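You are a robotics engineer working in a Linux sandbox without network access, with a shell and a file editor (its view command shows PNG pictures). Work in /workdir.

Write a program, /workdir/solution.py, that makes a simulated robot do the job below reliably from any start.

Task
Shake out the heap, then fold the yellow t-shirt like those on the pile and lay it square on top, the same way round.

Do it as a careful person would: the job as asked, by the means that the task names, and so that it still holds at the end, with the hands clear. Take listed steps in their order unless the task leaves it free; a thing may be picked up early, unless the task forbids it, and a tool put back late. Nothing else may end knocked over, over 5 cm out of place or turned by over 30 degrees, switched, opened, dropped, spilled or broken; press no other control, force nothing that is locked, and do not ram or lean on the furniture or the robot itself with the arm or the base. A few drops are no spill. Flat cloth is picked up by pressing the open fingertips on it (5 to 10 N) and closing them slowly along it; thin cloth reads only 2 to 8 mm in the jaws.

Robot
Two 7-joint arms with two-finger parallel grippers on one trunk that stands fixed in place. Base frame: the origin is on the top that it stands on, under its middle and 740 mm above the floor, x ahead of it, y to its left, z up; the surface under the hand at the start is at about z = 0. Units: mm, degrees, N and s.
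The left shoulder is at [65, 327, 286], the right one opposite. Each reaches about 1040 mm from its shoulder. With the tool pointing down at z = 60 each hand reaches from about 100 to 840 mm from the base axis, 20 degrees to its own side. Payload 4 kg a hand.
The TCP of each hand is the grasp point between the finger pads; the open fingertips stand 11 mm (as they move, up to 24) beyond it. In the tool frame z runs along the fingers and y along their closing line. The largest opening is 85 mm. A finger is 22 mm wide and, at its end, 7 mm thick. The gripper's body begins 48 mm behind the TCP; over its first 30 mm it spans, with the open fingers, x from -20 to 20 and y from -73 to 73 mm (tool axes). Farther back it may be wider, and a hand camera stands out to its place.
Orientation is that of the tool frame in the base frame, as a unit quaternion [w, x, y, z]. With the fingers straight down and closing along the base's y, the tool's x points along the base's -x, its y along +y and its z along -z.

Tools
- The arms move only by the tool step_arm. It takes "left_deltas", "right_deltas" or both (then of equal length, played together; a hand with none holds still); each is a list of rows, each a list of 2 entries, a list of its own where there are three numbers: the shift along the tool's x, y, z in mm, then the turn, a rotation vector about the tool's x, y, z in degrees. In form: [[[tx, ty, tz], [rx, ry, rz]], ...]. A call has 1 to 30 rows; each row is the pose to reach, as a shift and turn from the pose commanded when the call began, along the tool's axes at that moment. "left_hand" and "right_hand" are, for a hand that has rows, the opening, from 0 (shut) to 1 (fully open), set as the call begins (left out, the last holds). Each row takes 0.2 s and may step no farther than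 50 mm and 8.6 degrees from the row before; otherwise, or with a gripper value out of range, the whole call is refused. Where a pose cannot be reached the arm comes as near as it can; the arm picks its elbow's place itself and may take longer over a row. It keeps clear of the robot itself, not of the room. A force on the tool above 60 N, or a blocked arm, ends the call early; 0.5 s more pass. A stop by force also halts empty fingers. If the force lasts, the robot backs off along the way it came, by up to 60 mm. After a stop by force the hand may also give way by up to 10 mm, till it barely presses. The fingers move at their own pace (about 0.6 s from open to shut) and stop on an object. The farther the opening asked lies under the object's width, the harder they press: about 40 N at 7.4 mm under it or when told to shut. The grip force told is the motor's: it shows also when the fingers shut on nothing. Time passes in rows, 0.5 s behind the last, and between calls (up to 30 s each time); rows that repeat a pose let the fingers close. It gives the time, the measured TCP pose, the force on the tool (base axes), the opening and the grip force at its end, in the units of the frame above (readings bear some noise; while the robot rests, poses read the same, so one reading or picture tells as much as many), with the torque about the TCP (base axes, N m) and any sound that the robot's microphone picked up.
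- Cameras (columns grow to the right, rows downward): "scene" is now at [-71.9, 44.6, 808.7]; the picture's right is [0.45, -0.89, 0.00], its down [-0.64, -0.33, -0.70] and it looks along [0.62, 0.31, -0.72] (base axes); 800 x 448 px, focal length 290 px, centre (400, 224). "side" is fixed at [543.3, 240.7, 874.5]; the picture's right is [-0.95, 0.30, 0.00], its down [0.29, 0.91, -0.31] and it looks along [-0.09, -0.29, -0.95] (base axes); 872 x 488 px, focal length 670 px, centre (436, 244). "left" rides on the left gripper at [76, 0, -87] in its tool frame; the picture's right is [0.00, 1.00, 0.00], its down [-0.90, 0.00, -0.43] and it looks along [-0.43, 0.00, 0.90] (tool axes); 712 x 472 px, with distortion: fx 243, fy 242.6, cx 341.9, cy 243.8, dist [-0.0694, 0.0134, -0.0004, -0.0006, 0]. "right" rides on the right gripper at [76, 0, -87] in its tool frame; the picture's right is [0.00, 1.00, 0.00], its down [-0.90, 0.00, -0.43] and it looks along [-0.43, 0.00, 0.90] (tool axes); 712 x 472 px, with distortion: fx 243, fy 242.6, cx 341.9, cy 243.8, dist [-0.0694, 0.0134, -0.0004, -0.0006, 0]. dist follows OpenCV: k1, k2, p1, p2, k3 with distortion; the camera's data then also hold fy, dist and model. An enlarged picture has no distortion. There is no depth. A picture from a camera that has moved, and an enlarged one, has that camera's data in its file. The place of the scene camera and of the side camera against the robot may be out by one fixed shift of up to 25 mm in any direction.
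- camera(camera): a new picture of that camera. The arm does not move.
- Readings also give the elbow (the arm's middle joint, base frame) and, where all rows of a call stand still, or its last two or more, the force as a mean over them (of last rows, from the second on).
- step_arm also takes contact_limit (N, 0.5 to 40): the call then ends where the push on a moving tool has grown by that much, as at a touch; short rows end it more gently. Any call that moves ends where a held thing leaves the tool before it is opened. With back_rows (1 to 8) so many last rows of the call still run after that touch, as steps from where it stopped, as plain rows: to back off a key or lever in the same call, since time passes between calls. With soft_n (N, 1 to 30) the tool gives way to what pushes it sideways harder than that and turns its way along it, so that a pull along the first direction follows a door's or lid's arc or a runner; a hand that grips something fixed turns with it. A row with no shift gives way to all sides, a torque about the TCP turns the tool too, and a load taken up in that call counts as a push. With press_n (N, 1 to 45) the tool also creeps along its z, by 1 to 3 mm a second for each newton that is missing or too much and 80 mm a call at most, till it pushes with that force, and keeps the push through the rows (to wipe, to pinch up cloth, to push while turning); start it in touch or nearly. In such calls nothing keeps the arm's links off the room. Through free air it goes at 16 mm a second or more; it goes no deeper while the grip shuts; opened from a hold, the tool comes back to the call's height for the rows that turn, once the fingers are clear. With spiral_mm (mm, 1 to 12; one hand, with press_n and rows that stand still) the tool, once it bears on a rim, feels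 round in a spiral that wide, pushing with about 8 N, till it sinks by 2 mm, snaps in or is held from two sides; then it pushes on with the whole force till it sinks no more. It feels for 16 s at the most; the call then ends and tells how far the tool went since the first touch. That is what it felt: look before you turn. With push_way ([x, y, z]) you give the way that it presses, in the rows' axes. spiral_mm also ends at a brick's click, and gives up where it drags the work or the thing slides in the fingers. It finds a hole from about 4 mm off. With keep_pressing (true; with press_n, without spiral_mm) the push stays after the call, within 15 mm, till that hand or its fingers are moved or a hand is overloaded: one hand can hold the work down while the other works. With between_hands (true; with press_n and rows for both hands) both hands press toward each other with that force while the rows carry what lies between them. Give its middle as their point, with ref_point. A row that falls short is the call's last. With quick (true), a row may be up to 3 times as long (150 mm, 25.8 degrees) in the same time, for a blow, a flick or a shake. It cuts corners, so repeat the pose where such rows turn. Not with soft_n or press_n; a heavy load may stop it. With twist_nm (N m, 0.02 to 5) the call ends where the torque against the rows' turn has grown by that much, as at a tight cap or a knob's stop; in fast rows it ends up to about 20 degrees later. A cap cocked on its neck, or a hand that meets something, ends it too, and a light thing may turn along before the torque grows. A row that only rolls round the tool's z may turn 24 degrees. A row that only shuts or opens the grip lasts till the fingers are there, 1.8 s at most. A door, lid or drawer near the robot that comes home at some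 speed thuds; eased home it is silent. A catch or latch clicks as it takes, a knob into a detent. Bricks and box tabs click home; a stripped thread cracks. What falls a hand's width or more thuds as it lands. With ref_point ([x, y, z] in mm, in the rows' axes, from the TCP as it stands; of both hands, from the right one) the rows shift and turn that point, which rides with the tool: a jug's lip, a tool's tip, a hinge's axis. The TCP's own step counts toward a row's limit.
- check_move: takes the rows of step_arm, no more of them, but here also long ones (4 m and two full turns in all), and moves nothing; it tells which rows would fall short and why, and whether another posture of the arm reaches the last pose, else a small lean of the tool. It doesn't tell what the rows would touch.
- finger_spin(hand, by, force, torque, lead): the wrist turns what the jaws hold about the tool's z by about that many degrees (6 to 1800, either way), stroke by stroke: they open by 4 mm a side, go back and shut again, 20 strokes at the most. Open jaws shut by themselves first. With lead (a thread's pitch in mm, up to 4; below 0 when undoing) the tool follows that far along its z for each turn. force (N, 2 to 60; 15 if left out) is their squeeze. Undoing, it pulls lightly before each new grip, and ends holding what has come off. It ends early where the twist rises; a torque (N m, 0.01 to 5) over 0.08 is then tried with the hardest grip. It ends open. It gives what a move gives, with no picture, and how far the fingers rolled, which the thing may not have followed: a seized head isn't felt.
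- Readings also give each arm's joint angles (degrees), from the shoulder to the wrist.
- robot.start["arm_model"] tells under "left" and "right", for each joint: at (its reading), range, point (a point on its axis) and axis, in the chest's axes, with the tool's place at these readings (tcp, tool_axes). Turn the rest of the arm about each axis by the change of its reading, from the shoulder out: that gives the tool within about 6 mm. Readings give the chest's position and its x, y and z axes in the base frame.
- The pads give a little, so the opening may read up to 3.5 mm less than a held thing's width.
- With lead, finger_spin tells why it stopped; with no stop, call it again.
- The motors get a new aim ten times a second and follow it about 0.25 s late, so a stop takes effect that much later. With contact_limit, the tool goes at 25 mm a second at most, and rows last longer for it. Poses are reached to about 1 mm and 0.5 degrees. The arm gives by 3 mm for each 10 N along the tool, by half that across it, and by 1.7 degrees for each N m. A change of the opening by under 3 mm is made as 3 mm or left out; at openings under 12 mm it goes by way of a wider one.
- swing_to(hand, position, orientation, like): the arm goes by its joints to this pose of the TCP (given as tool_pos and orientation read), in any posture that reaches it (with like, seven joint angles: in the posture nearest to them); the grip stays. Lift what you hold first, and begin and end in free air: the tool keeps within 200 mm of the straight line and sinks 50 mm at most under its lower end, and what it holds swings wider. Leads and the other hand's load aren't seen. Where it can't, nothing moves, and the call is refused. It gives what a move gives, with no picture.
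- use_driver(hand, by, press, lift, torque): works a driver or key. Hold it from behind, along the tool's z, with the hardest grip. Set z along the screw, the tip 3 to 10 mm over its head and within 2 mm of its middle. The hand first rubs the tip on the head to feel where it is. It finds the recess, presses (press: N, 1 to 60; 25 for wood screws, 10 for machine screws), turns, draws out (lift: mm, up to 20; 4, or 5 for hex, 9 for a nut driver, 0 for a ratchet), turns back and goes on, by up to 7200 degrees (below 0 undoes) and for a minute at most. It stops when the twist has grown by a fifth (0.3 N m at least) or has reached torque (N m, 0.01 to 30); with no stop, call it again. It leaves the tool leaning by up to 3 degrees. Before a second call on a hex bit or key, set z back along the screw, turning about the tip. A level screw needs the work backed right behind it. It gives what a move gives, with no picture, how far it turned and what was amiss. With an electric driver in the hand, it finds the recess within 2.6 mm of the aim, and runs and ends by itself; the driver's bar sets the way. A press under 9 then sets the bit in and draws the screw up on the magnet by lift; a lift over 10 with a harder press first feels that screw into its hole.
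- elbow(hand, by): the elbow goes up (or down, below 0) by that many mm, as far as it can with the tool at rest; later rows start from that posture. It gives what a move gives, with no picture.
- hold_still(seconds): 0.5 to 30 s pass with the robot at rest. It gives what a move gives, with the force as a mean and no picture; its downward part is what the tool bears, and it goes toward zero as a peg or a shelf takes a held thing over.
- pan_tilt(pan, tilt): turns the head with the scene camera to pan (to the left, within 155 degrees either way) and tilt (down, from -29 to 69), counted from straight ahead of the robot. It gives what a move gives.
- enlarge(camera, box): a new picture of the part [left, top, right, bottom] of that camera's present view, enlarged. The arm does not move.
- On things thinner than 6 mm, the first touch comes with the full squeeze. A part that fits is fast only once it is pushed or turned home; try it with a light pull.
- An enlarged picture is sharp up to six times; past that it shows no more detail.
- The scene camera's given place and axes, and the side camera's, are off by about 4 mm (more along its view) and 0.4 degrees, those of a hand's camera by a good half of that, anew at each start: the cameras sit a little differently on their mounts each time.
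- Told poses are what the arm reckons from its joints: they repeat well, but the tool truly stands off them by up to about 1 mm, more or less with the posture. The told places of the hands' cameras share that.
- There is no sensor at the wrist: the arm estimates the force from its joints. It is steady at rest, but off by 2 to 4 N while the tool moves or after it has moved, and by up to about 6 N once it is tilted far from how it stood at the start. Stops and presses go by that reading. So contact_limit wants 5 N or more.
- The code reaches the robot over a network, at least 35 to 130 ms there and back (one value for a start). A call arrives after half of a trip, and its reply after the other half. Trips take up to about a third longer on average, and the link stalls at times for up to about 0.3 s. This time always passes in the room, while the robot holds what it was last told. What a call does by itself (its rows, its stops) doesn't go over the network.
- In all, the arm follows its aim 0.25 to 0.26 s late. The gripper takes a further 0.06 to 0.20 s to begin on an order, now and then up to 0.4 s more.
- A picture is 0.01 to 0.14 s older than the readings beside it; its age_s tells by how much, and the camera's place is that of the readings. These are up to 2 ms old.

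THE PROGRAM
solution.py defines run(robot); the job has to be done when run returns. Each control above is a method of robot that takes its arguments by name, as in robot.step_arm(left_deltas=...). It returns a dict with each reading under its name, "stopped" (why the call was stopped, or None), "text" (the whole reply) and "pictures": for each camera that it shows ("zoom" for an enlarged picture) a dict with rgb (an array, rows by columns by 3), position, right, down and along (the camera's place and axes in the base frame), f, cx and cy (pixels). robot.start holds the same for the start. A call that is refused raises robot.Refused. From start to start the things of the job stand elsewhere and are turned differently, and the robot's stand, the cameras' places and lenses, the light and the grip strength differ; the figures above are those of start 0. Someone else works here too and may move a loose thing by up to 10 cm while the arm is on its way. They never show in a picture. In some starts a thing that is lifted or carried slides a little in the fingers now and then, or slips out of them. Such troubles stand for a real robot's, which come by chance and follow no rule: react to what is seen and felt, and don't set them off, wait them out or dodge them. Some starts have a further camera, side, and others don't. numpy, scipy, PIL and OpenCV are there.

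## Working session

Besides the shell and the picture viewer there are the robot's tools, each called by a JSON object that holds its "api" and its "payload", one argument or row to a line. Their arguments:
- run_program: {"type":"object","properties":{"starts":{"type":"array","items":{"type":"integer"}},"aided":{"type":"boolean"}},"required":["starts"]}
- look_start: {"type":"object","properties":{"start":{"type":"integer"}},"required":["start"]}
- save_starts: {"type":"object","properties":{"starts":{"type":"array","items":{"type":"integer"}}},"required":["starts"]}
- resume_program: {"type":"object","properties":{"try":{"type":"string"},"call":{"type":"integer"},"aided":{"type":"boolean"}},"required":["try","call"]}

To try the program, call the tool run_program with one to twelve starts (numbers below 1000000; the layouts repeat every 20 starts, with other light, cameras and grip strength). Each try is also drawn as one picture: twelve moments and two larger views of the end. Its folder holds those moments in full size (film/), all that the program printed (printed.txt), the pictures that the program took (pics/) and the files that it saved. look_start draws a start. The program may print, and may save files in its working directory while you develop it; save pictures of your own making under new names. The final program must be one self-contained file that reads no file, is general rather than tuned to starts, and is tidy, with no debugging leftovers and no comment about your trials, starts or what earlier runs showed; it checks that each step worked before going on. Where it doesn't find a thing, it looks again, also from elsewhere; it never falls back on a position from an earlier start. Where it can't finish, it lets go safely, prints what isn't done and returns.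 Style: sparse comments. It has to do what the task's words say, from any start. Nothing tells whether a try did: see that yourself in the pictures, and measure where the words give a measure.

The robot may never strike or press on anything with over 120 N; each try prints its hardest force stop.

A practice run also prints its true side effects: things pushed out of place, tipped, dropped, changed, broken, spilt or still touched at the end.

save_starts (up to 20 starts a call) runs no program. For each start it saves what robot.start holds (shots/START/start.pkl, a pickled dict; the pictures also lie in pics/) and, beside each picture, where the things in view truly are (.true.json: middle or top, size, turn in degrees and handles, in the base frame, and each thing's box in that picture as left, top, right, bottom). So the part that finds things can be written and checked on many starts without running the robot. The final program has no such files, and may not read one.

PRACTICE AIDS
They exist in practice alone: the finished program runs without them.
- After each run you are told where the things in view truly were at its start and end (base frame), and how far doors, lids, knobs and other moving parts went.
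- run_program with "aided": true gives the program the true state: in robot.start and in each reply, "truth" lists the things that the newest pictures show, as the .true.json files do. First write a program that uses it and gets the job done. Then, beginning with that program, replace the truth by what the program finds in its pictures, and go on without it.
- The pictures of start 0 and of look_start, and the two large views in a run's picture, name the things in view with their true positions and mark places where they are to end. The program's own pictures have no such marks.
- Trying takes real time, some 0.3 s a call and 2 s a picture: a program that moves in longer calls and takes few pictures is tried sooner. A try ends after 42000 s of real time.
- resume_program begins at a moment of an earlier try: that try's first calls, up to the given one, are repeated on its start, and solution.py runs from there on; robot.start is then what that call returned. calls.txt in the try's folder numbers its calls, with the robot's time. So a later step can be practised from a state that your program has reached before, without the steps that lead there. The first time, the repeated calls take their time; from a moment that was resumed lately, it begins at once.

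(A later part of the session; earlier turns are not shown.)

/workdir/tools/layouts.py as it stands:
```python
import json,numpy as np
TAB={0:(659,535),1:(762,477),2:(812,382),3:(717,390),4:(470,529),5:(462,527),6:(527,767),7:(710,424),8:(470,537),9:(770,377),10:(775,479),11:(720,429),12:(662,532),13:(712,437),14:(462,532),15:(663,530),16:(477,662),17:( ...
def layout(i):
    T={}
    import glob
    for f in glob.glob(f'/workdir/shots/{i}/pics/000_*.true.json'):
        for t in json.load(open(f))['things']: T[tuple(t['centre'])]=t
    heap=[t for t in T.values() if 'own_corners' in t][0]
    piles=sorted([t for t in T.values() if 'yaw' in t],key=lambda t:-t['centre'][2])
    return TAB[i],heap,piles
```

```bash
cd /workdir && cat src/shirt.py
```

```text
# ---------------------------------------------------------------- the shirt

# The flat shirt: x from its middle line, y from the hem to the collar.
HEM, CUFF, SLEEVE_TOP = vec(172, 0), vec(258, 327), vec(212, 395)
HALF = np.array([HEM, (175, 288), (211, 277), CUFF, SLEEVE_TOP, (160, 428), (62, 468)])
OUTLINE = np.vstack([HALF, (0, 454), HALF[::-1] * [-1, 1]])
LENGTH = OUTLINE[:, 1].max()
SHEET = Grid((0, LENGTH / 2), 420, 3)
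FROM_EDGE = SHEET.res * (ndi.distance_transform_edt(~SHEET.fill(OUTLINE)) - ndi.distance_transform_edt(SHEET.fill(OUTLINE)))


class Sight:
    """The hands' pictures merged into one view of the cloth from above, at height z."""

    def __init__(self, pics, room, centre, z, half=440):
        self.grid = grid = Grid(centre, half, 2.5)
        slant, cloth, self.ink = np.full(grid.xy.shape[:2], np.inf), False, 0
        for pic in pics:
            eye = vec(pic['position'])
            rgb, seen = look_down(pic, grid, z)
            angle = norm(grid.xy - eye[:2]) / eye[2]
            take = seen & (angle < slant) & (room.pile.sight_gap(eye, grid.xy, z) > 12)
            found = solid(yellow(rgb), 1)
            slant, cloth = np.where(take, angle, slant), np.where(take, found, cloth)
            self.ink = np.where(take, ink(rgb, found, grid.res), self.ink)
        self.known = np.isfinite(slant) & (room.inside(grid.xy) > 0)
        parts, _ = ndi.label(morph(cloth & self.known, cv2.MORPH_OPEN, 2))
        areas = np.bincount(parts.ravel()) * grid.res ** 2
        areas[0] = 0
        self.cloth = cloth & self.known & morph(areas[parts] > max(1200, areas.max() / 8), cv2.MORPH_DILATE, 4)
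        self.points = grid.xy[self.cloth]
        self.rim = grid.xy[self.cloth & morph(self.known & ~self.cloth, cv2.MORPH_DILATE, 1)]

    def read(self, image, xy):
        column, row = np.moveaxis(self.grid.cell(xy), -1, 0)
        return ndi.map_coordinates(image.astype(np.float32), np.atleast_1d(row, column), order=0)

    def corner(self, near, outward, radius=45):
        """The cloth's outermost point near a place, if bare table or the table's edge lies beyond it."""
        points = self.points[norm(self.points - near) < radius]
        if len(points) < 20:
            return None
        reach = points @ outward
        tip = points[reach > reach.max() - 2].mean(0)
        return None if self.read(self.cloth, tip + outward * 8)[0] else tip

    def border(self, frame, axis, side, first, last):
        """One straight border in the frame: its place at both ends of the stretch, and how far cloth sticks out of it."""
        local = frame.local(self.points)
        stations = np.arange(first, last + 1, 8.0)
        slices = [local[np.abs(local[:, 1 - axis] - s) < 4, axis] * side for s in stations]
        if any(len(s) == 0 for s in slices):
            raise Lost('the shirt does not lie where it was laid')
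        reach = np.array([s.max() + self.grid.res / 2 for s in slices])
        line = np.polyval(stats.theilslopes(reach, stations, method='joint')[:2], stations)
        return side * line[[0, -1]], (reach - line).max()


class Lost(Exception):
    pass


class Shirt:
    """Explains a sight as the shirt, doubled over along the line between two grips and laid down behind that line."""

    def __init__(self, sight, lay, span):
        self.sight, self.lay = sight, lay
        raster = Grid((240, 0), 390, 6)
        places = lay.origin + raster.xy @ lay.axes
        known, cloth = sight.read(sight.known, places) > 0, sight.read(sight.cloth, places) > 0

        def overlap(grips, shift):
            layer = self.material(grips).local(OUTLINE)
            move = self.moved(shift)
            model = raster.fill(move.origin + layer @ move.axes) | raster.fill(move.origin + layer * [-1, 1] @ move.axes)
            model &= known & (raster.xy @ move.x > move.origin @ move.x - 12)
            return np.count_nonzero(model & cloth) / (np.count_nonzero(model | cloth) + 1)

        def refine(grips):
            shift, best = np.zeros(3), overlap(grips, np.zeros(3))
            for step in (12, 12, 12, 6, 6):
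                for change in np.vstack([np.eye(3), -np.eye(3)]) * [step, step, step / 5]:
                    score = overlap(grips, shift + change)
                    if score > best:
                        shift, best = shift + change, score
            return best, grips, shift

        ring = cv2.findContours((FROM_EDGE < -18).astype(np.uint8), cv2.RETR_EXTERNAL, cv2.CHAIN_APPROX_NONE)[0][0]
        ring = SHEET.place(ring[::8, 0])
        pairs = [(a, b) for a in ring[ring[:, 0] >= 0] for b in ring if abs(norm(a - b) - span + 12) < 36]
        pairs = sorted(pairs, key=lambda grips: -overlap(grips, np.zeros(3)))[:4] or [(ring[0], ring[len(ring) // 2])]
        self.fit, self.grips, self.shift = max(map(refine, pairs), key=lambda r: r[0])

    @staticmethod
    def material(grips):
        line = unit(grips[1] - grips[0])
        return Frame((grips[0] + grips[1]) / 2, across(line), line)

    @staticmethod
    def moved(shift):
        return Frame(shift[:2], way(shift[2]), way(shift[2] + 90))

    def place(self, point):
        x, y = self.material(self.grips).local(point)
        return self.lay(*self.moved(self.shift)(abs(x), y))

    def corner(self, point, side):
        """Where that corner of the shirt shows, or None."""
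        point = point * [side, 1]
        inward = vec(-side, 1) if point[1] == 0 else vec(-side, 0)
        outward = unit(self.place(point) - self.place(point + inward * 45))
        return self.sight.corner(self.place(point), outward)

    def spread_out(self):
        """The shirt's own frame if it lies open and flat, else None."""
        middle = vec(0, LENGTH / 2)
        x, y = (unit(self.place(middle + step) - self.place(middle)) for step in np.eye(2))
        rim = self.sight.rim[::3]
        if len(rim) < 60 or abs(x @ y) > .1:
            return None
        side = np.sign(x @ across(y))

        def frame(p):
            return Frame(p[:2] - way(p[2]) * middle[1], side * across(way(p[2])), way(p[2]))

        def misfit(p):
            return ndi.map_coordinates(FROM_EDGE, SHEET.cell(frame(p).local(rim)).T[::-1], order=1, mode='nearest')

        best = optimize.least_squares(misfit, vec(self.place(middle), bearing(y)), loss='cauchy', f_scale=8, max_nfev=30).x
        local = frame(best).local(rim)
        body = (local[:, 1] < 250) | (np.abs(local[:, 0]) < 150)
        inner = frame(best).origin + SHEET.xy[(FROM_EDGE < -12) & (np.abs(SHEET.xy[..., 0]) < 160)] @ frame(best).axes
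        shown = self.sight.read(self.sight.known, inner)
        covered = self.sight.read(self.sight.cloth, inner).sum() / (shown.sum() + 1)
        true_edge = np.mean(np.abs(misfit(best)[body]) < 20)
        log('   flat', round(shown.mean(), 2), round(covered, 2), round(true_edge, 2))  #DEV
        return frame(best) if shown.mean() > .7 and covered > .92 and true_edge > .72 else None


def print_shows(sight, frame, y):
    """Whether the print lies about this place on the frame's middle line."""
    local = frame.local(sight.points)
    patch = (np.abs(local[:, 0]) < 65) & (np.abs(local[:, 1] - y) < 65)
    log('   ink', round(sight.ink[sight.cloth][patch].mean(), 3))  #DEV
    return patch.any() and sight.ink[sight.cloth][patch].mean() > .03
```

```bash
cd /workdir && cat src/job.py
```

```text
# ---------------------------------------------------------------- the job

OPENING = 38.0  # of the jaws, for a pinch
RIM = 3.0  # cloth left under the outer fingertip at an edge
BITE = RIM + OPENING


class Folder:
    def __init__(self, robot):
        self.arms = Arms(robot)
        self.room = None
        self.gripping = set()

    # ---- looking

    def survey(self):
        arms = self.arms
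        for hand in HANDS:
            arms.swing(hand, arms.plain(hand, arms.shoulder[hand][:2] + (270, 0), 420))
        arms.now = arms.robot.pan_tilt(pan=0, tilt=55)
        pics = [arms.picture('scene')]
        for x, y in ((330, 300), (640, 200), (400, 520), (450, 130)):
            arms.move({LEFT: arms.viewpoint(LEFT, vec(x, y), 450), RIGHT: arms.viewpoint(RIGHT, vec(x, -y), 450)}, step=100)
            pics += [arms.picture(hand) for hand in HANDS]
            if len(pics) >= 5:
                self.room = Room(find_table(pics), arms)
                pile = find_pile(pics, self.room.inside)
                if pile is not None:
                    self.note_pile(pile)
                    return pics
        raise Stuck('the pile was not found')

    def note_pile(self, pile):
        """Also plans where to fold: which hand takes the collar end, and the shirt's frame for either way of laying it."""
        self.room.put_pile(pile)
        self.width = pile.size[0] + 8
        self.handed = np.sign(across(pile.frame.y)[1])
        plans = {hand: [self.bench(hand, side) for side in (1, -1)] for hand in HANDS}
        self.collar_hand = min(HANDS, key=lambda hand: min(cost for cost, _ in plans[hand]))
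        self.benches = dict(zip((1, -1), plans[self.collar_hand]))
        log('pile', pile.frame.origin, round(bearing(pile.frame.y)), pile.size, pile.height, 'collar hand', self.collar_hand, [(round(c, 1), f and f.origin, f and round(bearing(f.y))) for c, f in self.benches.values()])  #DEV

    def bench(self, top, side):
        hem, half = OTHER[top], self.width / 2
        needs = [('flat', x, y, 1) for x in (-half, half) for y in (0, 150, 300, 440)]
        needs += [('lie', x, y, 1) for x, y in ((172, 150), CUFF, (0, LENGTH), (-170, 0))]
        needs += [(('pinch', hem), 155, 15, 1), (('pinch', top), 188, 380, 1), (('low', hem), -135, 15, 1), (('low', top), -175, 380, 1),
                  (('high', hem), 310, 15, 1), (('high', top), 310, 380, 1)]
        for hand, sign in ((LEFT, 1), (RIGHT, -1)):
            x = -sign * self.handed * side * 85
            needs += [(('pinch', hand), x, 435, 1), (('pinch', hand), x * 1.1, 25, 1)]
        return self.room.place(needs, lambda x, y: crossing(y if top == LEFT else -y) + crossing(-self.handed * across(y)), [side])

    def view(self, centre, line=vec(0, 1), apart=130):
        line = line * np.sign(line[1] + 1e-6)
        self.arms.move({h: self.arms.viewpoint(h, centre + line * apart * s) for h, s in zip(HANDS, (1, -1))},
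                       step=100, grip={h: 85 for h in HANDS})
        return [self.arms.picture(hand) for hand in HANDS]

    def look(self, centre, line, z=3):
        pics = self.view(centre, line)
        self.watch_pile(pics)
        sight = Sight(pics, self.room, centre, z)
        dump(sight)  #DEV
        if len(sight.points) < 1500:
            raise Lost('the shirt is not where it was laid')
        return sight

    def watch_pile(self, pics):
        """Finds the pile anew if bare table shows where it stood."""
        pile = self.room.pile
        grid = Grid(pile.frame.origin, 170, 4)
        top = pile.distance(grid.xy) < -12
        views = [look_down(pic, grid, pile.height) for pic in pics]
        bare = [(top & seen & ~solid(yellow(rgb), 1)).sum() / top.sum() for rgb, seen in views if seen[top].mean() > .6]
        if bare and min(bare) > .06:
            self.measure_pile()

    def measure_pile(self):
        """Looks at the pile from straight above and from beside."""
        arms, old = self.arms, self.room.pile
        near = min(HANDS, key=lambda h: norm(old.frame.origin - self.room.bases[h]))
        arms.move({OTHER[near]: self.rest(OTHER[near])}, step=100)
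        pics = []
        for aside in (-110, 110):
            target = old.frame.origin + aside * way(arms.heading(near, old.frame.origin) + 90)
            arms.move({near: arms.viewpoint(near, target, 340)}, step=100, grip={near: 85})
            pics.append(arms.picture(near))
        self.watch = None
        pile = find_pile(pics, self.room.inside, old)
        if pile is not None and np.abs(pile.size - old.size).max() < 25:
            if norm(pile.frame.origin - old.frame.origin) > 20:
                self.note_pile(pile)
            self.room.pile = pile
        log('pile now', pile and (pile.frame.origin, round(bearing(pile.frame.y), 1), pile.size, pile.height))  #DEV

    # ---- gripping

    def rest(self, hand):
        return self.arms.plain(hand, self.room.bases[hand] + way(30 if hand == LEFT else -30) * 300, 380)

    def go(self, *ways, **options):
        """A move that keeps above the pile and makes sure that the cloth is still held."""
        arms, fine, at = self.arms, [], dict(self.arms.pose)
        for goal in ways:
            path = [{h: at[h] + (p - at[h]) * k for h, p in goal.items()} for k in np.linspace(0, 1, 13)[1:]]
            low = [w for w in path if any(p[2] < self.room.floor(p[:2]) for p in w.values())]
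            fine += [{h: pose(p, max(p[2], self.room.floor(p[:2])), p[3], p[4:]) for h, p in w.items()} for w in low[::2] + [goal]]
            at.update(goal)
        arrived = arms.move(*fine, **options)
        held = {h for h in self.gripping if arms.width(h) > 1}
        if held != self.gripping:
            self.gripping = held
            raise Lost('the cloth slipped out')
        if not arrived and 'contact_limit' not in options:
            raise Lost('a hand did not get there')

    def stance(self, hand, xy, closing, turn=0.0, later=None):
        """The pose for a pinch with both fingertips level; it leaves the wrist room to turn on the way to a later place."""
        arms = self.arms
        heading = arms.heading(hand, xy)
        then = heading if later is None else arms.heading(hand, later)
        yaws = heading + wrap(closing + vec(90, -90) - heading)
        yaw = min(yaws, key=lambda y: max(abs(y - heading) + 10, abs(y + turn - then)))
        yaw = np.clip(yaw, heading - WRIST_PLAY, heading + WRIST_PLAY)
        for share in np.linspace(0, 1, 7):
            p = pose(xy, 0, yaw + share * wrap(heading - yaw, 180))
            lean = arms.reaching_lean(hand, p, along=p[3], limit=14 + 36 * share)
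            if lean is not None:
                return pose(xy, 0, p[3], lean)
        return pose(xy, 0, heading)

    def pinch(self, spots, inward=None, thickness=3.0, opening=OPENING, still=False):
        """Presses the open fingertips on the cloth and shuts them; a hand that misses tries farther inward.

        With still, the inner fingertip keeps its place, so that the cloth is not dragged.
        """
        arms = self.arms
        for attempt in range(3):
            above = {h: pose(p, 85 + thickness, p[3], p[4:]) for h, p in spots.items()}
            over = {h: pose(p, max(p[2], .6 * arms.pose[h][2]), p[3], p[4:]) for h, p in above.items()}
            self.go(over, step=100, grip={h: opening for h in spots})
            if min(self.room.pile.distance(p[:2]) for p in spots.values()) < 50:
                self.go({h: arms.at(h, z=self.room.pile.height + 25) for h in spots})
                self.go({h: arms.at(h, z=thickness + 1) for h in spots}, contact_limit=10)
            else:
                self.go({h: arms.at(h, z=thickness + 14) for h in spots}, {h: arms.at(h, z=thickness + 1) for h in spots})
            arms.move(*[{h: arms.at(h) for h in spots}] * 2, press_n=7)
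            sweep = {h: inward[h] * opening / 2 * still for h in spots}
            arms.move(*[{h: arms.at(h, p[:2] + sweep[h] * k, arms.tip(h)[2]) for h, p in spots.items()} for k in (.1, .5, 1)],
                      press_n=7, grip={h: 0 for h in spots})
            arms.move({h: arms.at(h, z=arms.tip(h)[2] + 6) for h in spots})
            self.gripping |= {h for h in spots if arms.width(h) > 1}
            spots = {h: pose(p[:2] + inward[h] * 10, 0, p[3], p[4:]) for h, p in spots.items() if h not in self.gripping}
            if not spots:
                return
            self.go({h: arms.at(h, z=60) for h in spots})
        raise Lost('the cloth could not be pinched')

    def release(self, hands=HANDS, slide=None, opening=36):
        """Opens the jaws; a slide then unrolls the edge that they held."""
        arms = self.arms
        self.gripping -= set(hands)
        arms.move(grip={h: opening for h in hands})
        slid = {h: arms.at(h, arms.pose[h][:2] + (0 if slide is None else slide), arms.pose[h][2] + 3) for h in hands}
        arms.move(slid, {h: pose(p, p[2] + 90, p[3], p[4:]) for h, p in slid.items()})

    # ---- from a heap to an open shirt

    def search(self):
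        """The loose shirt anywhere on the table."""
        for x, y in ((480, 0), (480, 330), (400, -380), (680, 0), (250, 0)):
            pics = self.view(vec(x, y), apart=170)
            self.watch_pile(pics)
            sight = Sight(pics, self.room, (x, y), 15, 560)
            if len(sight.points) > 1000:
                return self.look(sight.points.mean(0), vec(0, 1), 10)
        raise Stuck('the shirt is not on the table')

    def handier(self, xy):
        return min(HANDS, key=lambda h: self.room.cost(('low', h), xy) + 3 * (h == LEFT))

    def take_heap(self, xy):
        """Feels for the top of the heap; tells which hand holds it, if any."""
        arms, hand = self.arms, self.handier(xy)
        self.go({hand: arms.viewpoint(hand, xy, 330), OTHER[hand]: self.rest(OTHER[hand])}, step=100)
        sight = Sight([arms.picture(hand)], self.room, xy, 35, 300)
        if len(sight.points) < 1000:
            return None
        xy = sight.points.mean(0)
        self.go({hand: arms.plain(hand, xy, 170)}, step=100)
        for z in (62, 30):
            self.go({hand: arms.plain(hand, xy, z)}, grip={hand: 60})
            arms.move(grip={hand: 0})
            arms.move({hand: arms.at(hand, z=z + 40)})
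            if arms.width(hand) > 1:
                self.gripping.add(hand)
                return hand
            arms.move(grip={hand: 60})
        self.release([hand])
        return None

    def take_corner(self, sight, corners=()):
        """Pinches one of these corners, or else the end that sticks out most; tells whether it was an end."""
        middle = sight.points.mean(0)
        ends = [(c, 6) for c in corners] + [(sight.points[np.argmax(sight.points @ way(a))], 0) for a in range(0, 360, 15)]
        options = []
        for tip, trust in ends:
            near = sight.points[norm(sight.points - tip) < 45]
            inward = unit(near.mean(0) - tip)
            blunt = len(near) * sight.grid.res ** 2 / 300 + 30 * (1 - sight.read(sight.known, tip - inward * 10)[0])
            options += [(self.room.cost(('pinch', h), tip + inward * 22) + blunt - trust - norm(tip - middle) / 40, h, tip, inward) for h in HANDS]
        cost, hand, tip, inward = min(options, key=lambda o: o[0])
        spot = tip + inward * 22
        if cost > 15:
            depth = ndi.distance_transform_edt(sight.cloth)[sight.cloth] * sight.grid.res
            costs = {h: self.room.cost(('pinch', h), sight.points) + short(depth, 35) for h in HANDS}
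            hand = min(HANDS, key=lambda h: costs[h].min())
            spot = sight.points[costs[hand].argmin()]
        self.go({OTHER[hand]: self.rest(OTHER[hand])}, step=100)
        self.pinch({hand: self.stance(hand, spot, bearing(inward) + 90)}, {hand: inward}, thickness=8, opening=50)
        return cost <= 15

    def take_tail(self, top):
        """Lifts the shirt to this height and draws it out on the table; the other hand pinches the end that hung lowest."""
        arms, room, (hand,) = self.arms, self.room, self.gripping
        free, low = OTHER[hand], top * .27
        travel = top - low + 20
        needs = [(('high', hand), 0, 0, 1), (('low', hand), 0, travel, .5), (('pinch', free), 0, 50, 1), (('pinch', free), 0, 160, 1)]
        needs += [('flat', x, y, .3) for x in (-110, 110) for y in (30, travel / 2, travel)]
        _, line = room.place(needs, lambda x, y: crossing(y if hand == LEFT else -y), [1])
        yaw = self.stance(hand, line(0, 0), bearing(line.x), later=line(0, travel))[3]
        self.go({hand: arms.at(hand, z=max(arms.pose[hand][2], top * .45)), free: self.rest(free)},
                {hand: pose(line(0, 0), top, yaw)}, step=70, grip={free: 85})
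        self.go({hand: pose(line(0, travel), low, yaw)})
        self.go({free: arms.viewpoint(free, line(0, 70), 260)}, step=100)
        sight = Sight([arms.picture(free)], room, line(0, 100), 6, 300)
        dump(sight)  #DEV
        points = sight.points[line.local(sight.points)[:, 1] < travel - 150]
        if len(points) < 100:
            raise Lost('no end of the shirt lies within reach')
        tip = points[np.argmax(norm(points - line(0, travel)))]
        inward = unit(points[norm(points - tip) < 45].mean(0) - tip)
        spot = tip + inward * 22
        if room.cost(('pinch', free), spot) > 25:
            raise Lost('no end of the shirt lies within reach')
        self.pinch({free: self.stance(free, spot, bearing(line.x))}, {free: inward}, thickness=5, opening=50)
        return free

    def span(self):
        return norm(self.arms.pose[LEFT][:3] - self.arms.pose[RIGHT][:3])

    def line(self):
        return unit(self.arms.pose[LEFT][:2] - self.arms.pose[RIGHT][:2])

    def pair(self, centre, z, span, line=None):
        """Poses of both hands on a level line; they turn with it."""
        line = self.line() if line is None else line
        turn = wrap(bearing(line) - bearing(self.line()))
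        return {h: pose(centre + s * line * span / 2, z, self.arms.pose[h][3] + turn) for h, s in zip(HANDS, (1, -1))}

    def hang(self, centre, z, line):
        """Lifts the shirt by both hands, draws it taut and shakes it out; gives the span between the hands."""
        arms, span = self.arms, self.span() - 20
        start = (arms.pose[LEFT][:2] + arms.pose[RIGHT][:2]) / 2
        between = unit(self.line() + line)
        self.go(self.pair((start + centre) / 2, z * .7, span, between), self.pair(centre, z, span, line), step=70)
        for _ in range(2):
            before = span
            self.go(self.pair(centre, z, 620), step=25, contact_limit=7)
            span = self.span() - 14
            if _ and span < before + 25:
                break
            flick = across(line)
            ups, downs = self.pair(centre + flick * 45, z + 55, span - 25), self.pair(centre - flick * 45, z - 15, span - 25)
            self.go(ups, downs, downs, ups, ups, downs, downs, ups, ups, self.pair(centre, z, span - 15), step=140)
        log('span', round(span))  #DEV
        return span

    def lay(self, frame, grips, far):
        """Draws the hanging shirt down along the frame's -x, so that it trails flat as far as x = far."""
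        turn = wrap(bearing(frame(*grips[LEFT]) - frame(*grips[RIGHT])) - bearing(self.line()))
        yaws = {h: self.arms.pose[h][3] + turn for h in HANDS}
        self.go({h: pose(frame(far + 70, y), far - x + 30, yaws[h]) for h, (x, y) in grips.items()}, step=70)
        self.go({h: pose(frame(x + 25, y), 22, yaws[h]) for h, (x, y) in grips.items()},
                {h: pose(frame(x, y), 10, yaws[h]) for h, (x, y) in grips.items()})

    def spread(self, frame, depth):
        """Shakes the shirt out, lays it down in the frame and tells how it lies."""
        span = self.hang(frame(depth * .5, 0), depth + 60, frame.y)
        self.lay(frame, {LEFT: (0, span / 2), RIGHT: (0, -span / 2)}, depth)
        self.release(slide=-frame.x * 25)
        line = frame.y if depth < span else frame.x
        shirt = Shirt(self.look(frame(depth * .5, 0), line), frame, span)
        log('shirt fit', round(shirt.fit, 2), shirt.grips, shirt.shift)  #DEV
        return shirt

    def spread_by_ends(self):
        needs = [('lie', x, y, 1) for x, y in ((0, -260), (0, 0), (0, 260), (160, -172), (160, 172), (330, 0))]
        for hand, s in zip(HANDS, (1, -1)):
            needs += [(('low', hand), 0, s * 250, 1), (('high', hand), 400, s * 250, 1), (('pinch', hand), 305, s * 155, 1),
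                      (('pinch', hand), 10, s * 235, .05), ('flat', 335, s * 175, .5)]
        return self.spread(self.room.place(needs, lambda x, y: crossing(y))[1], 335)

    def spread_by_hem(self, corners, body):
        """Takes both hem corners, given by hand, and lays the shirt so that one of its sides can be taken next."""
        top, plans = self.collar_hand, []
        for s in (1, -1):
            needs = [('lie', x, y, 1) for x in (-20, 200, 400) for y in (-172, 172)] + [('lie', 440, 0, 3), ('lie', 290, -s * 250, .3)]
            needs += [(('pinch', OTHER[top]), 0, s * 155, 1), (('pinch', top), 355, s * 200, 1)]
            for hand, t in zip(HANDS, (1, -1)):
                needs += [(('low', hand), 0, t * 155, 1), (('high', hand), 500, t * 155, 1)]
            plans.append(self.room.place(needs, lambda x, y: crossing(y) + crossing(x if top == LEFT else -x)))
        frame = min(plans, key=lambda plan: plan[0])[1]
        line = unit(corners[LEFT] - corners[RIGHT])
        inward = across(line) * np.sign(across(line) @ (body - corners[LEFT]))
        turn = wrap(bearing(frame.y) - bearing(line))
        spots = {h: self.stance(h, corners[h] - s * line * 17 + inward * (RIM + OPENING / 2), bearing(inward), turn, frame(0, s * 155))
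                 for h, s in zip(HANDS, (1, -1))}
        self.pinch(spots, {h: unit(inward - s * line) for h, s in zip(HANDS, (1, -1))})
        return self.spread(frame, LENGTH - 30)

    # ---- folding

    def sleeve_grip(self, sight, frame, side):
        """The place (x, y) on the upper edge of a sleeve that is best for folding it in, and its cost."""
        local = frame.local(sight.points) * [side, 1]
        options = []
        for y in (360, 372, 384, 396, 408):
            row = local[np.abs(local[:, 1] - y) < 5, 0]
            if len(row) and row.max() > 150:
                x = min(row.max(), 245)
                cost = self.room.cost(('pinch', self.collar_hand), frame(side * (x - BITE / 2), y))
                options.append((cost + abs(y - 384) / 20 + short(x, 205) / 4, vec(side * x, y)))
        return min(options, key=lambda o: o[0], default=(np.inf, None))

    def side_grips(self, sight, frame, side):
        """Where the two hands take one side of the shirt, as points on its edge, and the cost of that."""
        cost, sleeve = self.sleeve_grip(sight, frame, side)
        hem = sight.corner(frame(side * HEM[0], 0), unit(frame.x * side - frame.y))
        if hem is None or sleeve is None:
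            return np.inf, None
        hem = frame.local(hem) + (0, 16)
        cost += self.room.cost(('pinch', OTHER[self.collar_hand]), frame(*hem) - frame.x * side * BITE / 2)
        cost += crossing(frame.y if self.collar_hand == LEFT else -frame.y)
        return cost, {self.collar_hand: sleeve, OTHER[self.collar_hand]: hem}

    def take_edge(self, frame, grips, inward, turn=0.0, later=None, thickness=3.0):
        spots = {h: self.stance(h, frame(*g) + inward * (RIM + OPENING / 2), bearing(inward), turn, later and later[h]) for h, g in grips.items()}
        self.pinch(spots, {h: inward for h in HANDS}, thickness, still=True)

    def turn_over(self, crease, inward, height):
        """Carries the held edge in an arc over the crease, a point on which is given, and lets it go."""
        arms = self.arms
        flap = {h: (crease - arms.pose[h][:2]) @ inward for h in HANDS}
        arc = [{h: arms.at(h, arms.pose[h][:2] + inward * flap[h] * (1 - np.cos(a)), height + .75 * flap[h] * np.sin(a)) for h in HANDS}
               for a in np.radians([35, 70, 110, 145, 180])]
        self.go(*arc, step=40)
        self.release(slide=inward * 40)

    def fold_first_side(self, sight, frame):
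        """Takes the flat shirt by one side, lays it face down on the bench and folds that side in; None if no side can be taken."""
        face_up = print_shows(sight, frame, 290)
        options = []
        for side in (1, -1):
            cost, grips = self.side_grips(sight, frame, side)
            bench_cost, bench = self.benches[np.sign(-side * frame.x @ across(frame.y)) * (-1 if face_up else 1)]
            options.append((cost + bench_cost, cost, side, grips, bench))
        log('sides', face_up, [np.round(o[:2], 1).tolist() for o in options])  #DEV
        _, cost, side, grips, bench = min(options, key=lambda o: o[0])
        if cost > 30:
            return None
        held = {h: vec(BITE - abs(x), y) for h, (x, y) in grips.items()}
        self.take_edge(frame, grips, -side * frame.x, wrap(bearing(bench.y) - bearing(frame.y)), {h: bench(*held[h]) for h in HANDS})
        self.hang(bench(60, 200), 450, unit(bench(*held[LEFT]) - bench(*held[RIGHT])))
        self.lay(bench, held, CUFF[0])
        self.turn_over(bench(-self.width / 2, 0), bench.x, 10)
        return bench

    def fold_second_side(self, frame):
        sight = self.look(frame(50, LENGTH / 2), frame.y, 5)
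        fold, bulge = sight.border(frame, 0, -1, 30, 400)
        seam, _ = sight.border(frame, 0, 1, 30, 250)
        y = unit(frame(fold[1], 400) - frame(fold[0], 30))
        x = across(y) * np.sign(across(y) @ frame.x)
        frame = Frame(frame(fold[0], 30) + x * self.width / 2 - y * 30, x, y)
        frame.origin = frame(0, sight.border(frame, 1, -1, -70, 130)[0].mean())
        seam, _ = sight.border(frame, 0, 1, 30, 250)
        length = frame.local(sight.points)[:, 1].max()
        log('after fold 1: fold', fold, 'bulge', round(bulge), 'seam', seam, 'length', round(length))  #DEV
        if print_shows(sight, frame, 290) or bulge > 14 or np.abs(seam - HEM[0]).max() > 28 or abs(length - LENGTH) > 35:
            raise Lost('the first side is not folded straight')
        cost, grips = self.side_grips(sight, frame, 1)
        if cost > 40:
            raise Lost('the second side cannot be taken')
        self.take_edge(frame, grips, -frame.x)
        self.turn_over(frame(self.width / 2, 0), -frame.x, 10)
        return frame

    def rectangle(self, sight, frame, length):
        """The folded shirt's own frame, with y = 0 at its lower end, its size, and how far it is from square."""
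        for _ in range(2):
            (left, bulge_left), (right, bulge_right) = (sight.border(frame, 0, side, 35, length - 55) for side in (-1, 1))
            middle = (left + right) / 2
            y = unit(frame(middle[1], length - 55) - frame(middle[0], 35))
            frame = Frame(frame(middle[0], 35) - y * 35, across(y) * np.sign(across(y) @ frame.x), y)
            end, bulge_end = sight.border(frame, 1, -1, -70, 70)
            frame.origin = frame(0, end.mean())
        size = vec((right - left).mean(), np.percentile(frame.local(sight.points)[:, 1], 99.7))
        log('   rectangle', left, right, end, size, np.array([bulge_left, bulge_right, bulge_end]))  #DEV
        return frame, size, max(bulge_left, bulge_right, bulge_end, abs(np.diff(right - left)[0]) / 2)

    def fold_in_half(self, frame):
        """Carries the shoulders over to the hem; gives the packet's frame, with y from the crease to the collar."""
        sight = self.look(frame(0, LENGTH / 2), frame.y, 7)
        frame, size, crooked = self.rectangle(sight, frame, LENGTH)
        if abs(size[0] - self.width) > 22 or abs(size[1] - LENGTH) > 35 or crooked > 18:
            raise Lost('the sides are not folded straight')
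        local, grips = frame.local(sight.points), {}
        for hand, s in zip(HANDS, (1, -1)):
            x = s * np.sign(frame.x[1]) * (size[0] / 2 - 24)
            grips[hand] = vec(x, local[np.abs(local[:, 0] - x) < 6, 1].max())
        self.take_edge(frame, grips, -frame.y, later={h: frame(grips[h][0], 40) for h in HANDS}, thickness=8)
        self.turn_over(frame(0, size[1] / 2), -frame.y, 20)
        return Frame(frame(0, size[1] / 2), frame.x, -frame.y)

    def stack(self, frame):
        """Takes the packet by the corners of its collar end and trails it down on the pile."""
        arms = self.arms
        sight = self.look(frame(0, LENGTH / 4), frame.x, 12)
        frame, size, crooked = self.rectangle(sight, frame, LENGTH / 2)
        if np.abs(size - (self.width, self.room.pile.size[1] + 8)).max() > 25 or crooked > 18 or not print_shows(sight, frame, 60):
            raise Lost('the shirt is not folded square')
        self.measure_pile()
        pile = self.room.pile
        sides = {LEFT: self.handed, RIGHT: -self.handed}
        back, half = PINCH_BACK, size[0] / 2 - RIM - OPENING / 2
        turn = wrap(bearing(pile.frame.y) - bearing(frame.y))
        starts = {h: frame(0, size[1] - back) + s * across(frame.y) * half for h, s in sides.items()}
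        goal = pile.frame(0, size[1] / 2 - back)
        ends = {h: goal + s * across(pile.frame.y) * half for h, s in sides.items()}
        spots = {h: self.stance(h, starts[h], bearing(frame.x), turn, ends[h]) for h in HANDS}
        self.go({h: self.arms.viewpoint(h, frame(0, size[1] / 2) + s * across(frame.y) * 130, 300) for h, s in sides.items()}, step=100)
        self.pinch(spots, {h: -s * across(frame.y) for h, s in sides.items()}, thickness=12, still=True)
        depth, span = size[1] - back, self.span()
        high = pile.height + depth + 30
        self.go(self.pair(frame(0, depth * .6), depth * .7, span), self.pair(frame(0, depth * .4), high, span))
        arms.picture('scene')  #DEV
        here, there = frame(0, depth * .4), goal - pile.frame.y * (depth + 25)
        carry = [self.pair(here + (there - here) * k, high, span, way(bearing(self.line()) + turn * k)) for k in np.linspace(0, 1, 7)[1:]]
        down = [self.pair(goal - pile.frame.y * d, pile.height + z, span, way(bearing(self.line()) + turn)) for d, z in ((20, 36), (0, 20))]
        far = max(HANDS, key=lambda h: norm(ends[h] - self.room.bases[h]))
        for tilt in (0, 20, 35, 45, 55):
            for w, share in zip(carry + down, [*np.linspace(0, .7, 7)[1:], 1, 1]):
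                w[far][4:] = pile.frame.y * tilt * share
            if arms.can(*carry, *down):
                break
        self.go(*carry)
        self.go(*down, step=30)
        self.release(opening=40)
        self.go({h: self.rest(h) for h in HANDS}, step=100)
        self.measure_pile()  #DEV

    # ---- the whole job

    def take_ends(self, sight=None, corners=()):
        """Gets two far ends of the shirt into the hands, from whatever state."""
        if len(self.gripping) == 2:
            self.release([LEFT])
        at_end = bool(self.gripping)
        if not self.gripping:
            at_end = self.take_corner(sight or self.search(), corners)
        if not at_end:
            self.release([OTHER[self.take_tail(420)]])
        self.take_tail(620)

    def open_up(self, shirt):
        """The next way to lay the shirt down, from the way it lies."""
        sight = shirt.sight
        hems = [shirt.corner(HEM, side) for side in (1, -1)] if shirt.fit > .7 else []
        hems = [c for c in hems if c is not None]
        if len(hems) == 2 and norm(hems[0] - hems[1]) > 200:
            inner = [c + unit(sight.points.mean(0) - c) * 25 for c in hems]
            costs = [self.room.cost(('pinch', LEFT), inner[i]) + self.room.cost(('pinch', RIGHT), inner[1 - i])
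                     + crossing(hems[i] - hems[1 - i]) / 2 for i in (0, 1)]
            log('hems', hems, np.round(costs, 1).tolist())  #DEV
            i = int(np.argmin(costs))
            if costs[i] < 40:
                return self.spread_by_hem({LEFT: hems[i], RIGHT: hems[1 - i]}, shirt.place(vec(0, 120)))
        cuffs = [shirt.corner(CUFF, side) for side in (1, -1)] if shirt.fit > .7 else []
        self.take_ends(sight, [c for c in cuffs if c is not None] + hems)
        return self.spread_by_ends()

    def work(self):
        pics = self.survey()
        heap = Sight(pics[1:], self.room, (450, 0), 35, 700).points
        shirt = None
        for attempt in range(TRIES):
            try:
                if attempt == 0 and len(heap) > 1000 and self.take_heap(heap.mean(0)):
                    self.release([OTHER[self.take_tail(400)]])
                if shirt is None:
                    self.take_ends()
                    shirt = self.spread_by_ends()
                    continue
                frame = shirt.spread_out()
                frame = frame and self.fold_first_side(shirt.sight, frame)
                if frame is None:
                    shirt = self.open_up(shirt)
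                    continue
                self.stack(self.fold_in_half(self.fold_second_side(frame)))
                return
            except Lost as trouble:
                log('LOST', trouble)  #DEV
                if self.arms.now['time'] > GIVE_UP: break  #DEV
                shirt = None
        raise Stuck('the shirt is not folded and stacked')


class Stuck(Exception):
    pass


TRIES, PINCH_BACK, GIVE_UP = 12, 40, 150


def run(robot):
    robot = Logged(robot)  #DEV
    folder = Folder(robot)
    try:
        folder.work()
    except Stuck as trouble:
        print('Not done:', trouble)
```

```bash
cd /workdir && cat tools/sim.py
```

```text
"Kinematic robot + crude cloth + renderer: for logic and reach tests only."
import sys,numpy as np,cv2; sys.path[:0]=['/workdir','/workdir/tools']
import solution as S
from mock import Mock,Refused,Rot
from layouts import layout
class Sim(Mock):
    def __init__(s,i,slips=()):
        super().__init__(i%20); s.rng=np.random.default_rng(i); s.slips=list(slips); s.start.pop('truth')
        (a,b),heap,piles=layout(i%20); m=i%20 in(6,16)
        s.N=np.array([S.way(45+90*k) for k in range(4)]); s.o=S.vec(a,900 if m else 800-b,800-a if m else 900,b)
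        p=piles[0]; s.pile=S.Pile(*p['centre'][:2],p['yaw']+90,202,230,36)
        r=17.2; gx,gy=np.meshgrid(np.arange(-16,16),np.arange(0,28)); cells=[(x,y) for x,y in zip(gx.ravel(),gy.ravel()) if cv2.pointPolygonTest(S.OUTLINE.astype(np.float32),(float((x+.5)*r),float((y+.5)*r)),False)>0]
        idx={}; s.Q=np.array([[idx.setdefault((x+i_,y+j),len(idx)) for i_,j in((0,0),(1,0),(1,1),(0,1))] for x,y in cells])
        s.M=np.array(list(idx),float)*r
        E={tuple(sorted((q[i_],q[j]))) for q in s.Q for i_,j in((0,1),(1,2),(2,3),(3,0),(0,2),(1,3))}; s.E=np.array(list(E)); s.L=S.norm(s.M[s.E[:,0]]-s.M[s.E[:,1]])
        s.deg=np.bincount(s.E.ravel())[:,None]; c=s.M[s.Q].mean(1); s.ink=(np.abs(c[:,0])<45)&(c[:,1]>240)&(c[:,1]<335)&(np.arange(len(c))%2==0)
        ang=s.rng.uniform(0,6.3); R=np.array([[np.cos(ang),np.sin(ang)],[-np.sin(ang),np.cos(ang)]]); P=(s.M-s.rng.uniform((-100,120),(100,350)))@R
        tri=lambda v,w:np.abs((v+w)%(4*w)-2*w)-w
        s.X=np.c_[tri(P,72)+heap['centre'][:2],np.full(len(P),2.)]; s.V=np.zeros_like(s.X); s.stamp=s.rng.random(len(P))*.01; s.held={}; s.heap=True; s.film=[]
        s.base={c:s.start['pictures'][c] for c in('scene','left','right')}; s.rays={}
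    def support(s,X): return np.where((s.o-X[:,:2]@s.N.T).min(1)>0,np.where((s.pile.distance(X[:,:2])<0),36,0),-740)+2.
    def tipframe(s,h):
        p,R,_,_=s.A[h].fk(s.q[h]); return p+R[:,2]*24,R
    def cloth(s,T,prev):
        if s.heap and not s.held: return
        n=max(1,int(T*40)); dt=T/n; now={h:s.tipframe(h) for h in s.held}; a,b=s.E.T; N=len(s.X)
        for k in range(1,n+1):
            X0=s.X; s.V*=.88; s.V[:,2]-=9810*dt; X=X0+s.V*dt+np.c_[np.zeros((N,2)),s.rng.random(N)*.3]
            sup=s.support(X0); sup=np.where((X0[:,2]<-12),-738,sup)
            pins={h:(lambda f:f(prev.get(h,now[h]))*(1-k/n)+f(now[h])*k/n)(lambda t:t[0]+s.held[h][1]@t[1].T) for h in s.held}
            for it in range(10):
                for h,(ids,off,d,near) in s.held.items():
                    v=X-pins[h][near]; l=S.norm(v)+1e-9; X-=v*np.maximum(1-d*1.01/l,0)[:,None]; X[ids]=pins[h]
                v=X[b]-X[a]; l=S.norm(v)+1e-9; c=v*((1-s.L/l)*np.where(l>s.L,1,.35))[:,None]
                X+=np.stack([np.bincount(a,c[:,j],N)-np.bincount(b,c[:,j],N) for j in range(3)],1)/s.deg*1.3
                low=X[:,2]<sup; X[:,2]=np.maximum(X[:,2],sup)
            con=X[:,2]<sup+1.5; dx=X[:,:2]-X0[:,:2]; l=S.norm(dx)+1e-9; X[con,:2]-=(dx*np.minimum(1,3/l)[:,None])[con]
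            for h,(ids,off,d,near) in s.held.items():
                v=X-pins[h][near]; l=S.norm(v)+1e-9; X-=v*np.maximum(1-d*1.01/l,0)[:,None]; X[ids]=pins[h]
            s.V=(X-X0)/dt; s.V[con,:2]*=.3; s.X=X; s.stamp[X[:,2]>sup+7]=s.t+dt*k
    def close(s,h,w):
        t,R=s.tipframe(h); loc=(s.X-t)@R
        ids=np.flatnonzero((np.abs(loc[:,0])<13)&(np.abs(loc[:,1])<w/2+2)&(loc[:,2]<(70 if s.heap else 16))&(loc[:,2]>-30))
        if not len(ids): s.w[h]=0.; return
        if s.heap: ids=ids[np.argsort(-s.stamp[ids])[:1]]; s.heap=False
        off=np.c_[loc[ids,0],loc[ids,1]*.1,-np.maximum(w/2-np.abs(loc[ids,1]),0)]
        D=S.norm(s.M[:,None]-s.M[ids]); s.held[h]=(ids,off,D.min(1),D.argmin(1)); s.w[h]=4.
        S.log('      mock grip',h,s.M[ids].mean(0),len(ids))
    def taut(s):
        if len(s.held)<2: return -1e9
        return S.norm(s.tipframe('left')[0]-s.tipframe('right')[0])-s.held['left'][2][s.held['right'][0]].min()
    def step_arm(s,**kw):
        hs=[h for h in s.A if h+'_deltas' in kw]; n=len(kw[hs[0]+'_deltas']); assert 1<=n<=30
        k=3 if kw.get('quick') else 1; txt=''; stop=None
        assert not(kw.get('quick') and ('press_n' in kw or 'contact_limit' in kw))
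        base={h:s.A[h].fk(s.q[h])[:2] for h in hs}; prev={h:(np.zeros(3),Rot.identity()) for h in hs}; shut=[]
        for h in s.A:
            if h+'_hand' in kw:
                assert h in hs and 0<=kw[h+'_hand']<=1
                if kw[h+'_hand']==0: shut.append(h)
                else: s.w[h]=85*kw[h+'_hand']; s.held.pop(h,None)
        for h in shut:
            if h not in s.held: s.close(h,s.w[h])
        for i in range(n):
            dt=.2; was={h:s.tipframe(h) for h in s.held}
            for h in hs:
                t,r=kw[h+'_deltas'][i]; t=np.array(t); r=Rot.from_rotvec(r,degrees=True); d=np.linalg.norm(t-prev[h][0])
                if d>50*k or np.degrees((prev[h][1].inv()*r).magnitude())>8.6*k: raise Refused(f'row {i} {d} {np.degrees((prev[h][1].inv()*r).magnitude())}')
                if 'contact_limit' in kw: dt=max(dt,d/25)
                prev[h]=(t,r); p,R=base[h]; q0=s.q[h].copy(); q=q0.copy(); q[2]*=.8
                q,e=s.A[h].ik(p+R@t,Rot.from_matrix(R)*r,q); dt=max(dt,np.degrees(np.abs(q-q0)).max()/60); s.q[h]=q
                if e>3: txt+=f'\n{h} short row {i} by {e:.0f} q {np.degrees(q).round()}'
                tip=s.tipframe(h)[0]
                if s.pile.distance(tip[:2])<14 and tip[2]<40 or tip[2]<-6: txt+=f'\n{h} HITS at {tip}'
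            s.cloth(min(dt,.3),was); s.t+=dt
            d,m=s.sep()
            if (d<0 or m<0) and 'close' not in txt: txt+=f'\nrow {i} close: arms {d:.0f} mast {m:.0f}'
            if 'contact_limit' in kw and s.taut()>2: stop='touch'; break
            if s.taut()>45: txt+=f'\nTORN {s.taut():.0f}'; s.held.pop('left'); s.w['left']=0.
            if s.slips and s.t>s.slips[0] and s.held: s.slips.pop(0); h=s.rng.choice(list(s.held)); s.held.pop(h); s.w[h]=0.; stop='left the tool'; break
        if txt: s.bad.append((round(s.t),txt))
        s.cloth(.5,{}); s.t+=.5; L=s.read(txt); L['stopped']=stop; return L
    def check_move(s,**kw):
        q0=dict(s.q); base={h:s.A[h].fk(s.q[h])[:2] for h in s.A}; bad=False
        for i in range(len(kw['left_deltas'])):
            for h in s.A:
                t,r=kw[h+'_deltas'][i]; p,R=base[h]; q=s.q[h].copy(); q[2]*=.8
                s.q[h],e=s.A[h].ik(p+R@t,Rot.from_matrix(R)*Rot.from_rotvec(r,degrees=True),q); bad|=e>3
            bad|=min(s.sep())<0
        s.q=q0; return {'text':'short' if bad else 'every row is in reach'}
    def render(s,pic,cam):
        H,W=pic['rgb'].shape[:2]
        if cam not in s.rays:
            uv=np.stack(np.meshgrid(np.arange(W)+.5,np.arange(H)+.5),-1).reshape(-1,1,2).astype(np.float32)
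            K=np.array([[pic['f'],0,pic['cx']],[0,pic.get('fy',pic['f']),pic['cy']],[0,0,1]]); s.rays[cam]=cv2.undistortPoints(uv,K,np.array(pic.get('dist') or [0]*5,float)).reshape(H,W,2)
        r=s.rays[cam]; C=np.array(pic['position']); D=r[...,:1]*pic['right']+r[...,1:]*pic['down']+pic['along']; at=lambda z:C[:2]+D[...,:2]*((z-C[2])/np.minimum(D[...,2:],-1e-3))
        im=np.where(((s.o-at(0)@s.N.T).min(-1)>0)[...,None],[200,203,200],s.rng.normal(0,12,(H,W,1))+[150,125,130]).clip(0,255).astype(np.uint8)
        for z in(8,22,36): im[s.pile.distance(at(z))<0]=(235,175,40)
        l=s.pile.frame.local(at(36)); im[(S.norm(l-(0,-50))<32)&(np.sin(l[...,0]/3)>0)]=(150,140,100)
        u,v=S.project(pic,s.X); P=s.X[s.Q]; nrm=np.cross(P[:,2]-P[:,0],P[:,3]-P[:,1]); front=((C-P[:,0])*nrm).sum(1)>0
        for j in np.argsort(np.maximum(P[:,:,2].mean(1)-s.support(P[:,0])-7,0)*1e3+s.stamp[s.Q].max(1)):
            q=s.Q[j]
            if u[q].min()<-2000 or P[j,0,2]<-100: continue
            cv2.fillConvexPoly(im,(np.c_[u[q]-.5,v[q]-.5]*8).astype(np.int32),(130,130,110) if front[j] and s.ink[j] else (240,180,42) if front[j] else (232,172,40),8,3)
        im[S.own_gripper(pic)]=30; return cv2.GaussianBlur(im,(0,0),.7)
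    def camera(s,camera):
        pic=dict(s.base[camera])
        for k in('position','right','down','along'): pic[k]=np.array(pic[k],float)
        if camera!='scene':
            p,R,_,_=s.A[camera].fk(s.q[camera]); pic.update(position=p+R@[76,0,-87],right=R@[0,1,0],down=R@[-.903,0,-.43],along=R@[-.43,0,.903])
        pic['rgb']=s.render(pic,camera)
        if camera!='right':
            top=dict(position=S.vec(380,100,1500),right=S.vec(0,-1,0),down=S.vec(-1,0,0),along=S.vec(0,0,-1),f=380,cx=150,cy=130,rgb=np.zeros((260,300,3),np.uint8)); s.film.append((round(s.t),s.render(top,'top')[...,::-1]))
        return {'pictures':{camera:pic},'text':''}
if __name__=='__main__':
    import os,traceback; from sheet import sheet
    for a in sys.argv[1:]:
        i,*slips=map(int,a.split(',')); os.makedirs(f'/tmp/m{i}',exist_ok=True); os.chdir(f'/tmp/m{i}'); S.LOGFILE=None; S.DUMPS[0]=0; S.GIVE_UP=400; m=Sim(i,slips)
        try: S.run(m)
        except Exception: traceback.print_exc(limit=-4)
        cv2.imwrite('film.png',sheet([f for _,f in m.film],6,300,[t for t,_ in m.film])); l=m.pile.frame.local(m.X[:,:2])
        print(i,'t',round(m.t),'box',l.min(0),l.max(0),'neck',l[S.norm(m.M-(0,450)).argmin()],[x.strip() for x in open('log.txt') if 'LOST' in x],str(m.bad)[:400],flush=True)
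```

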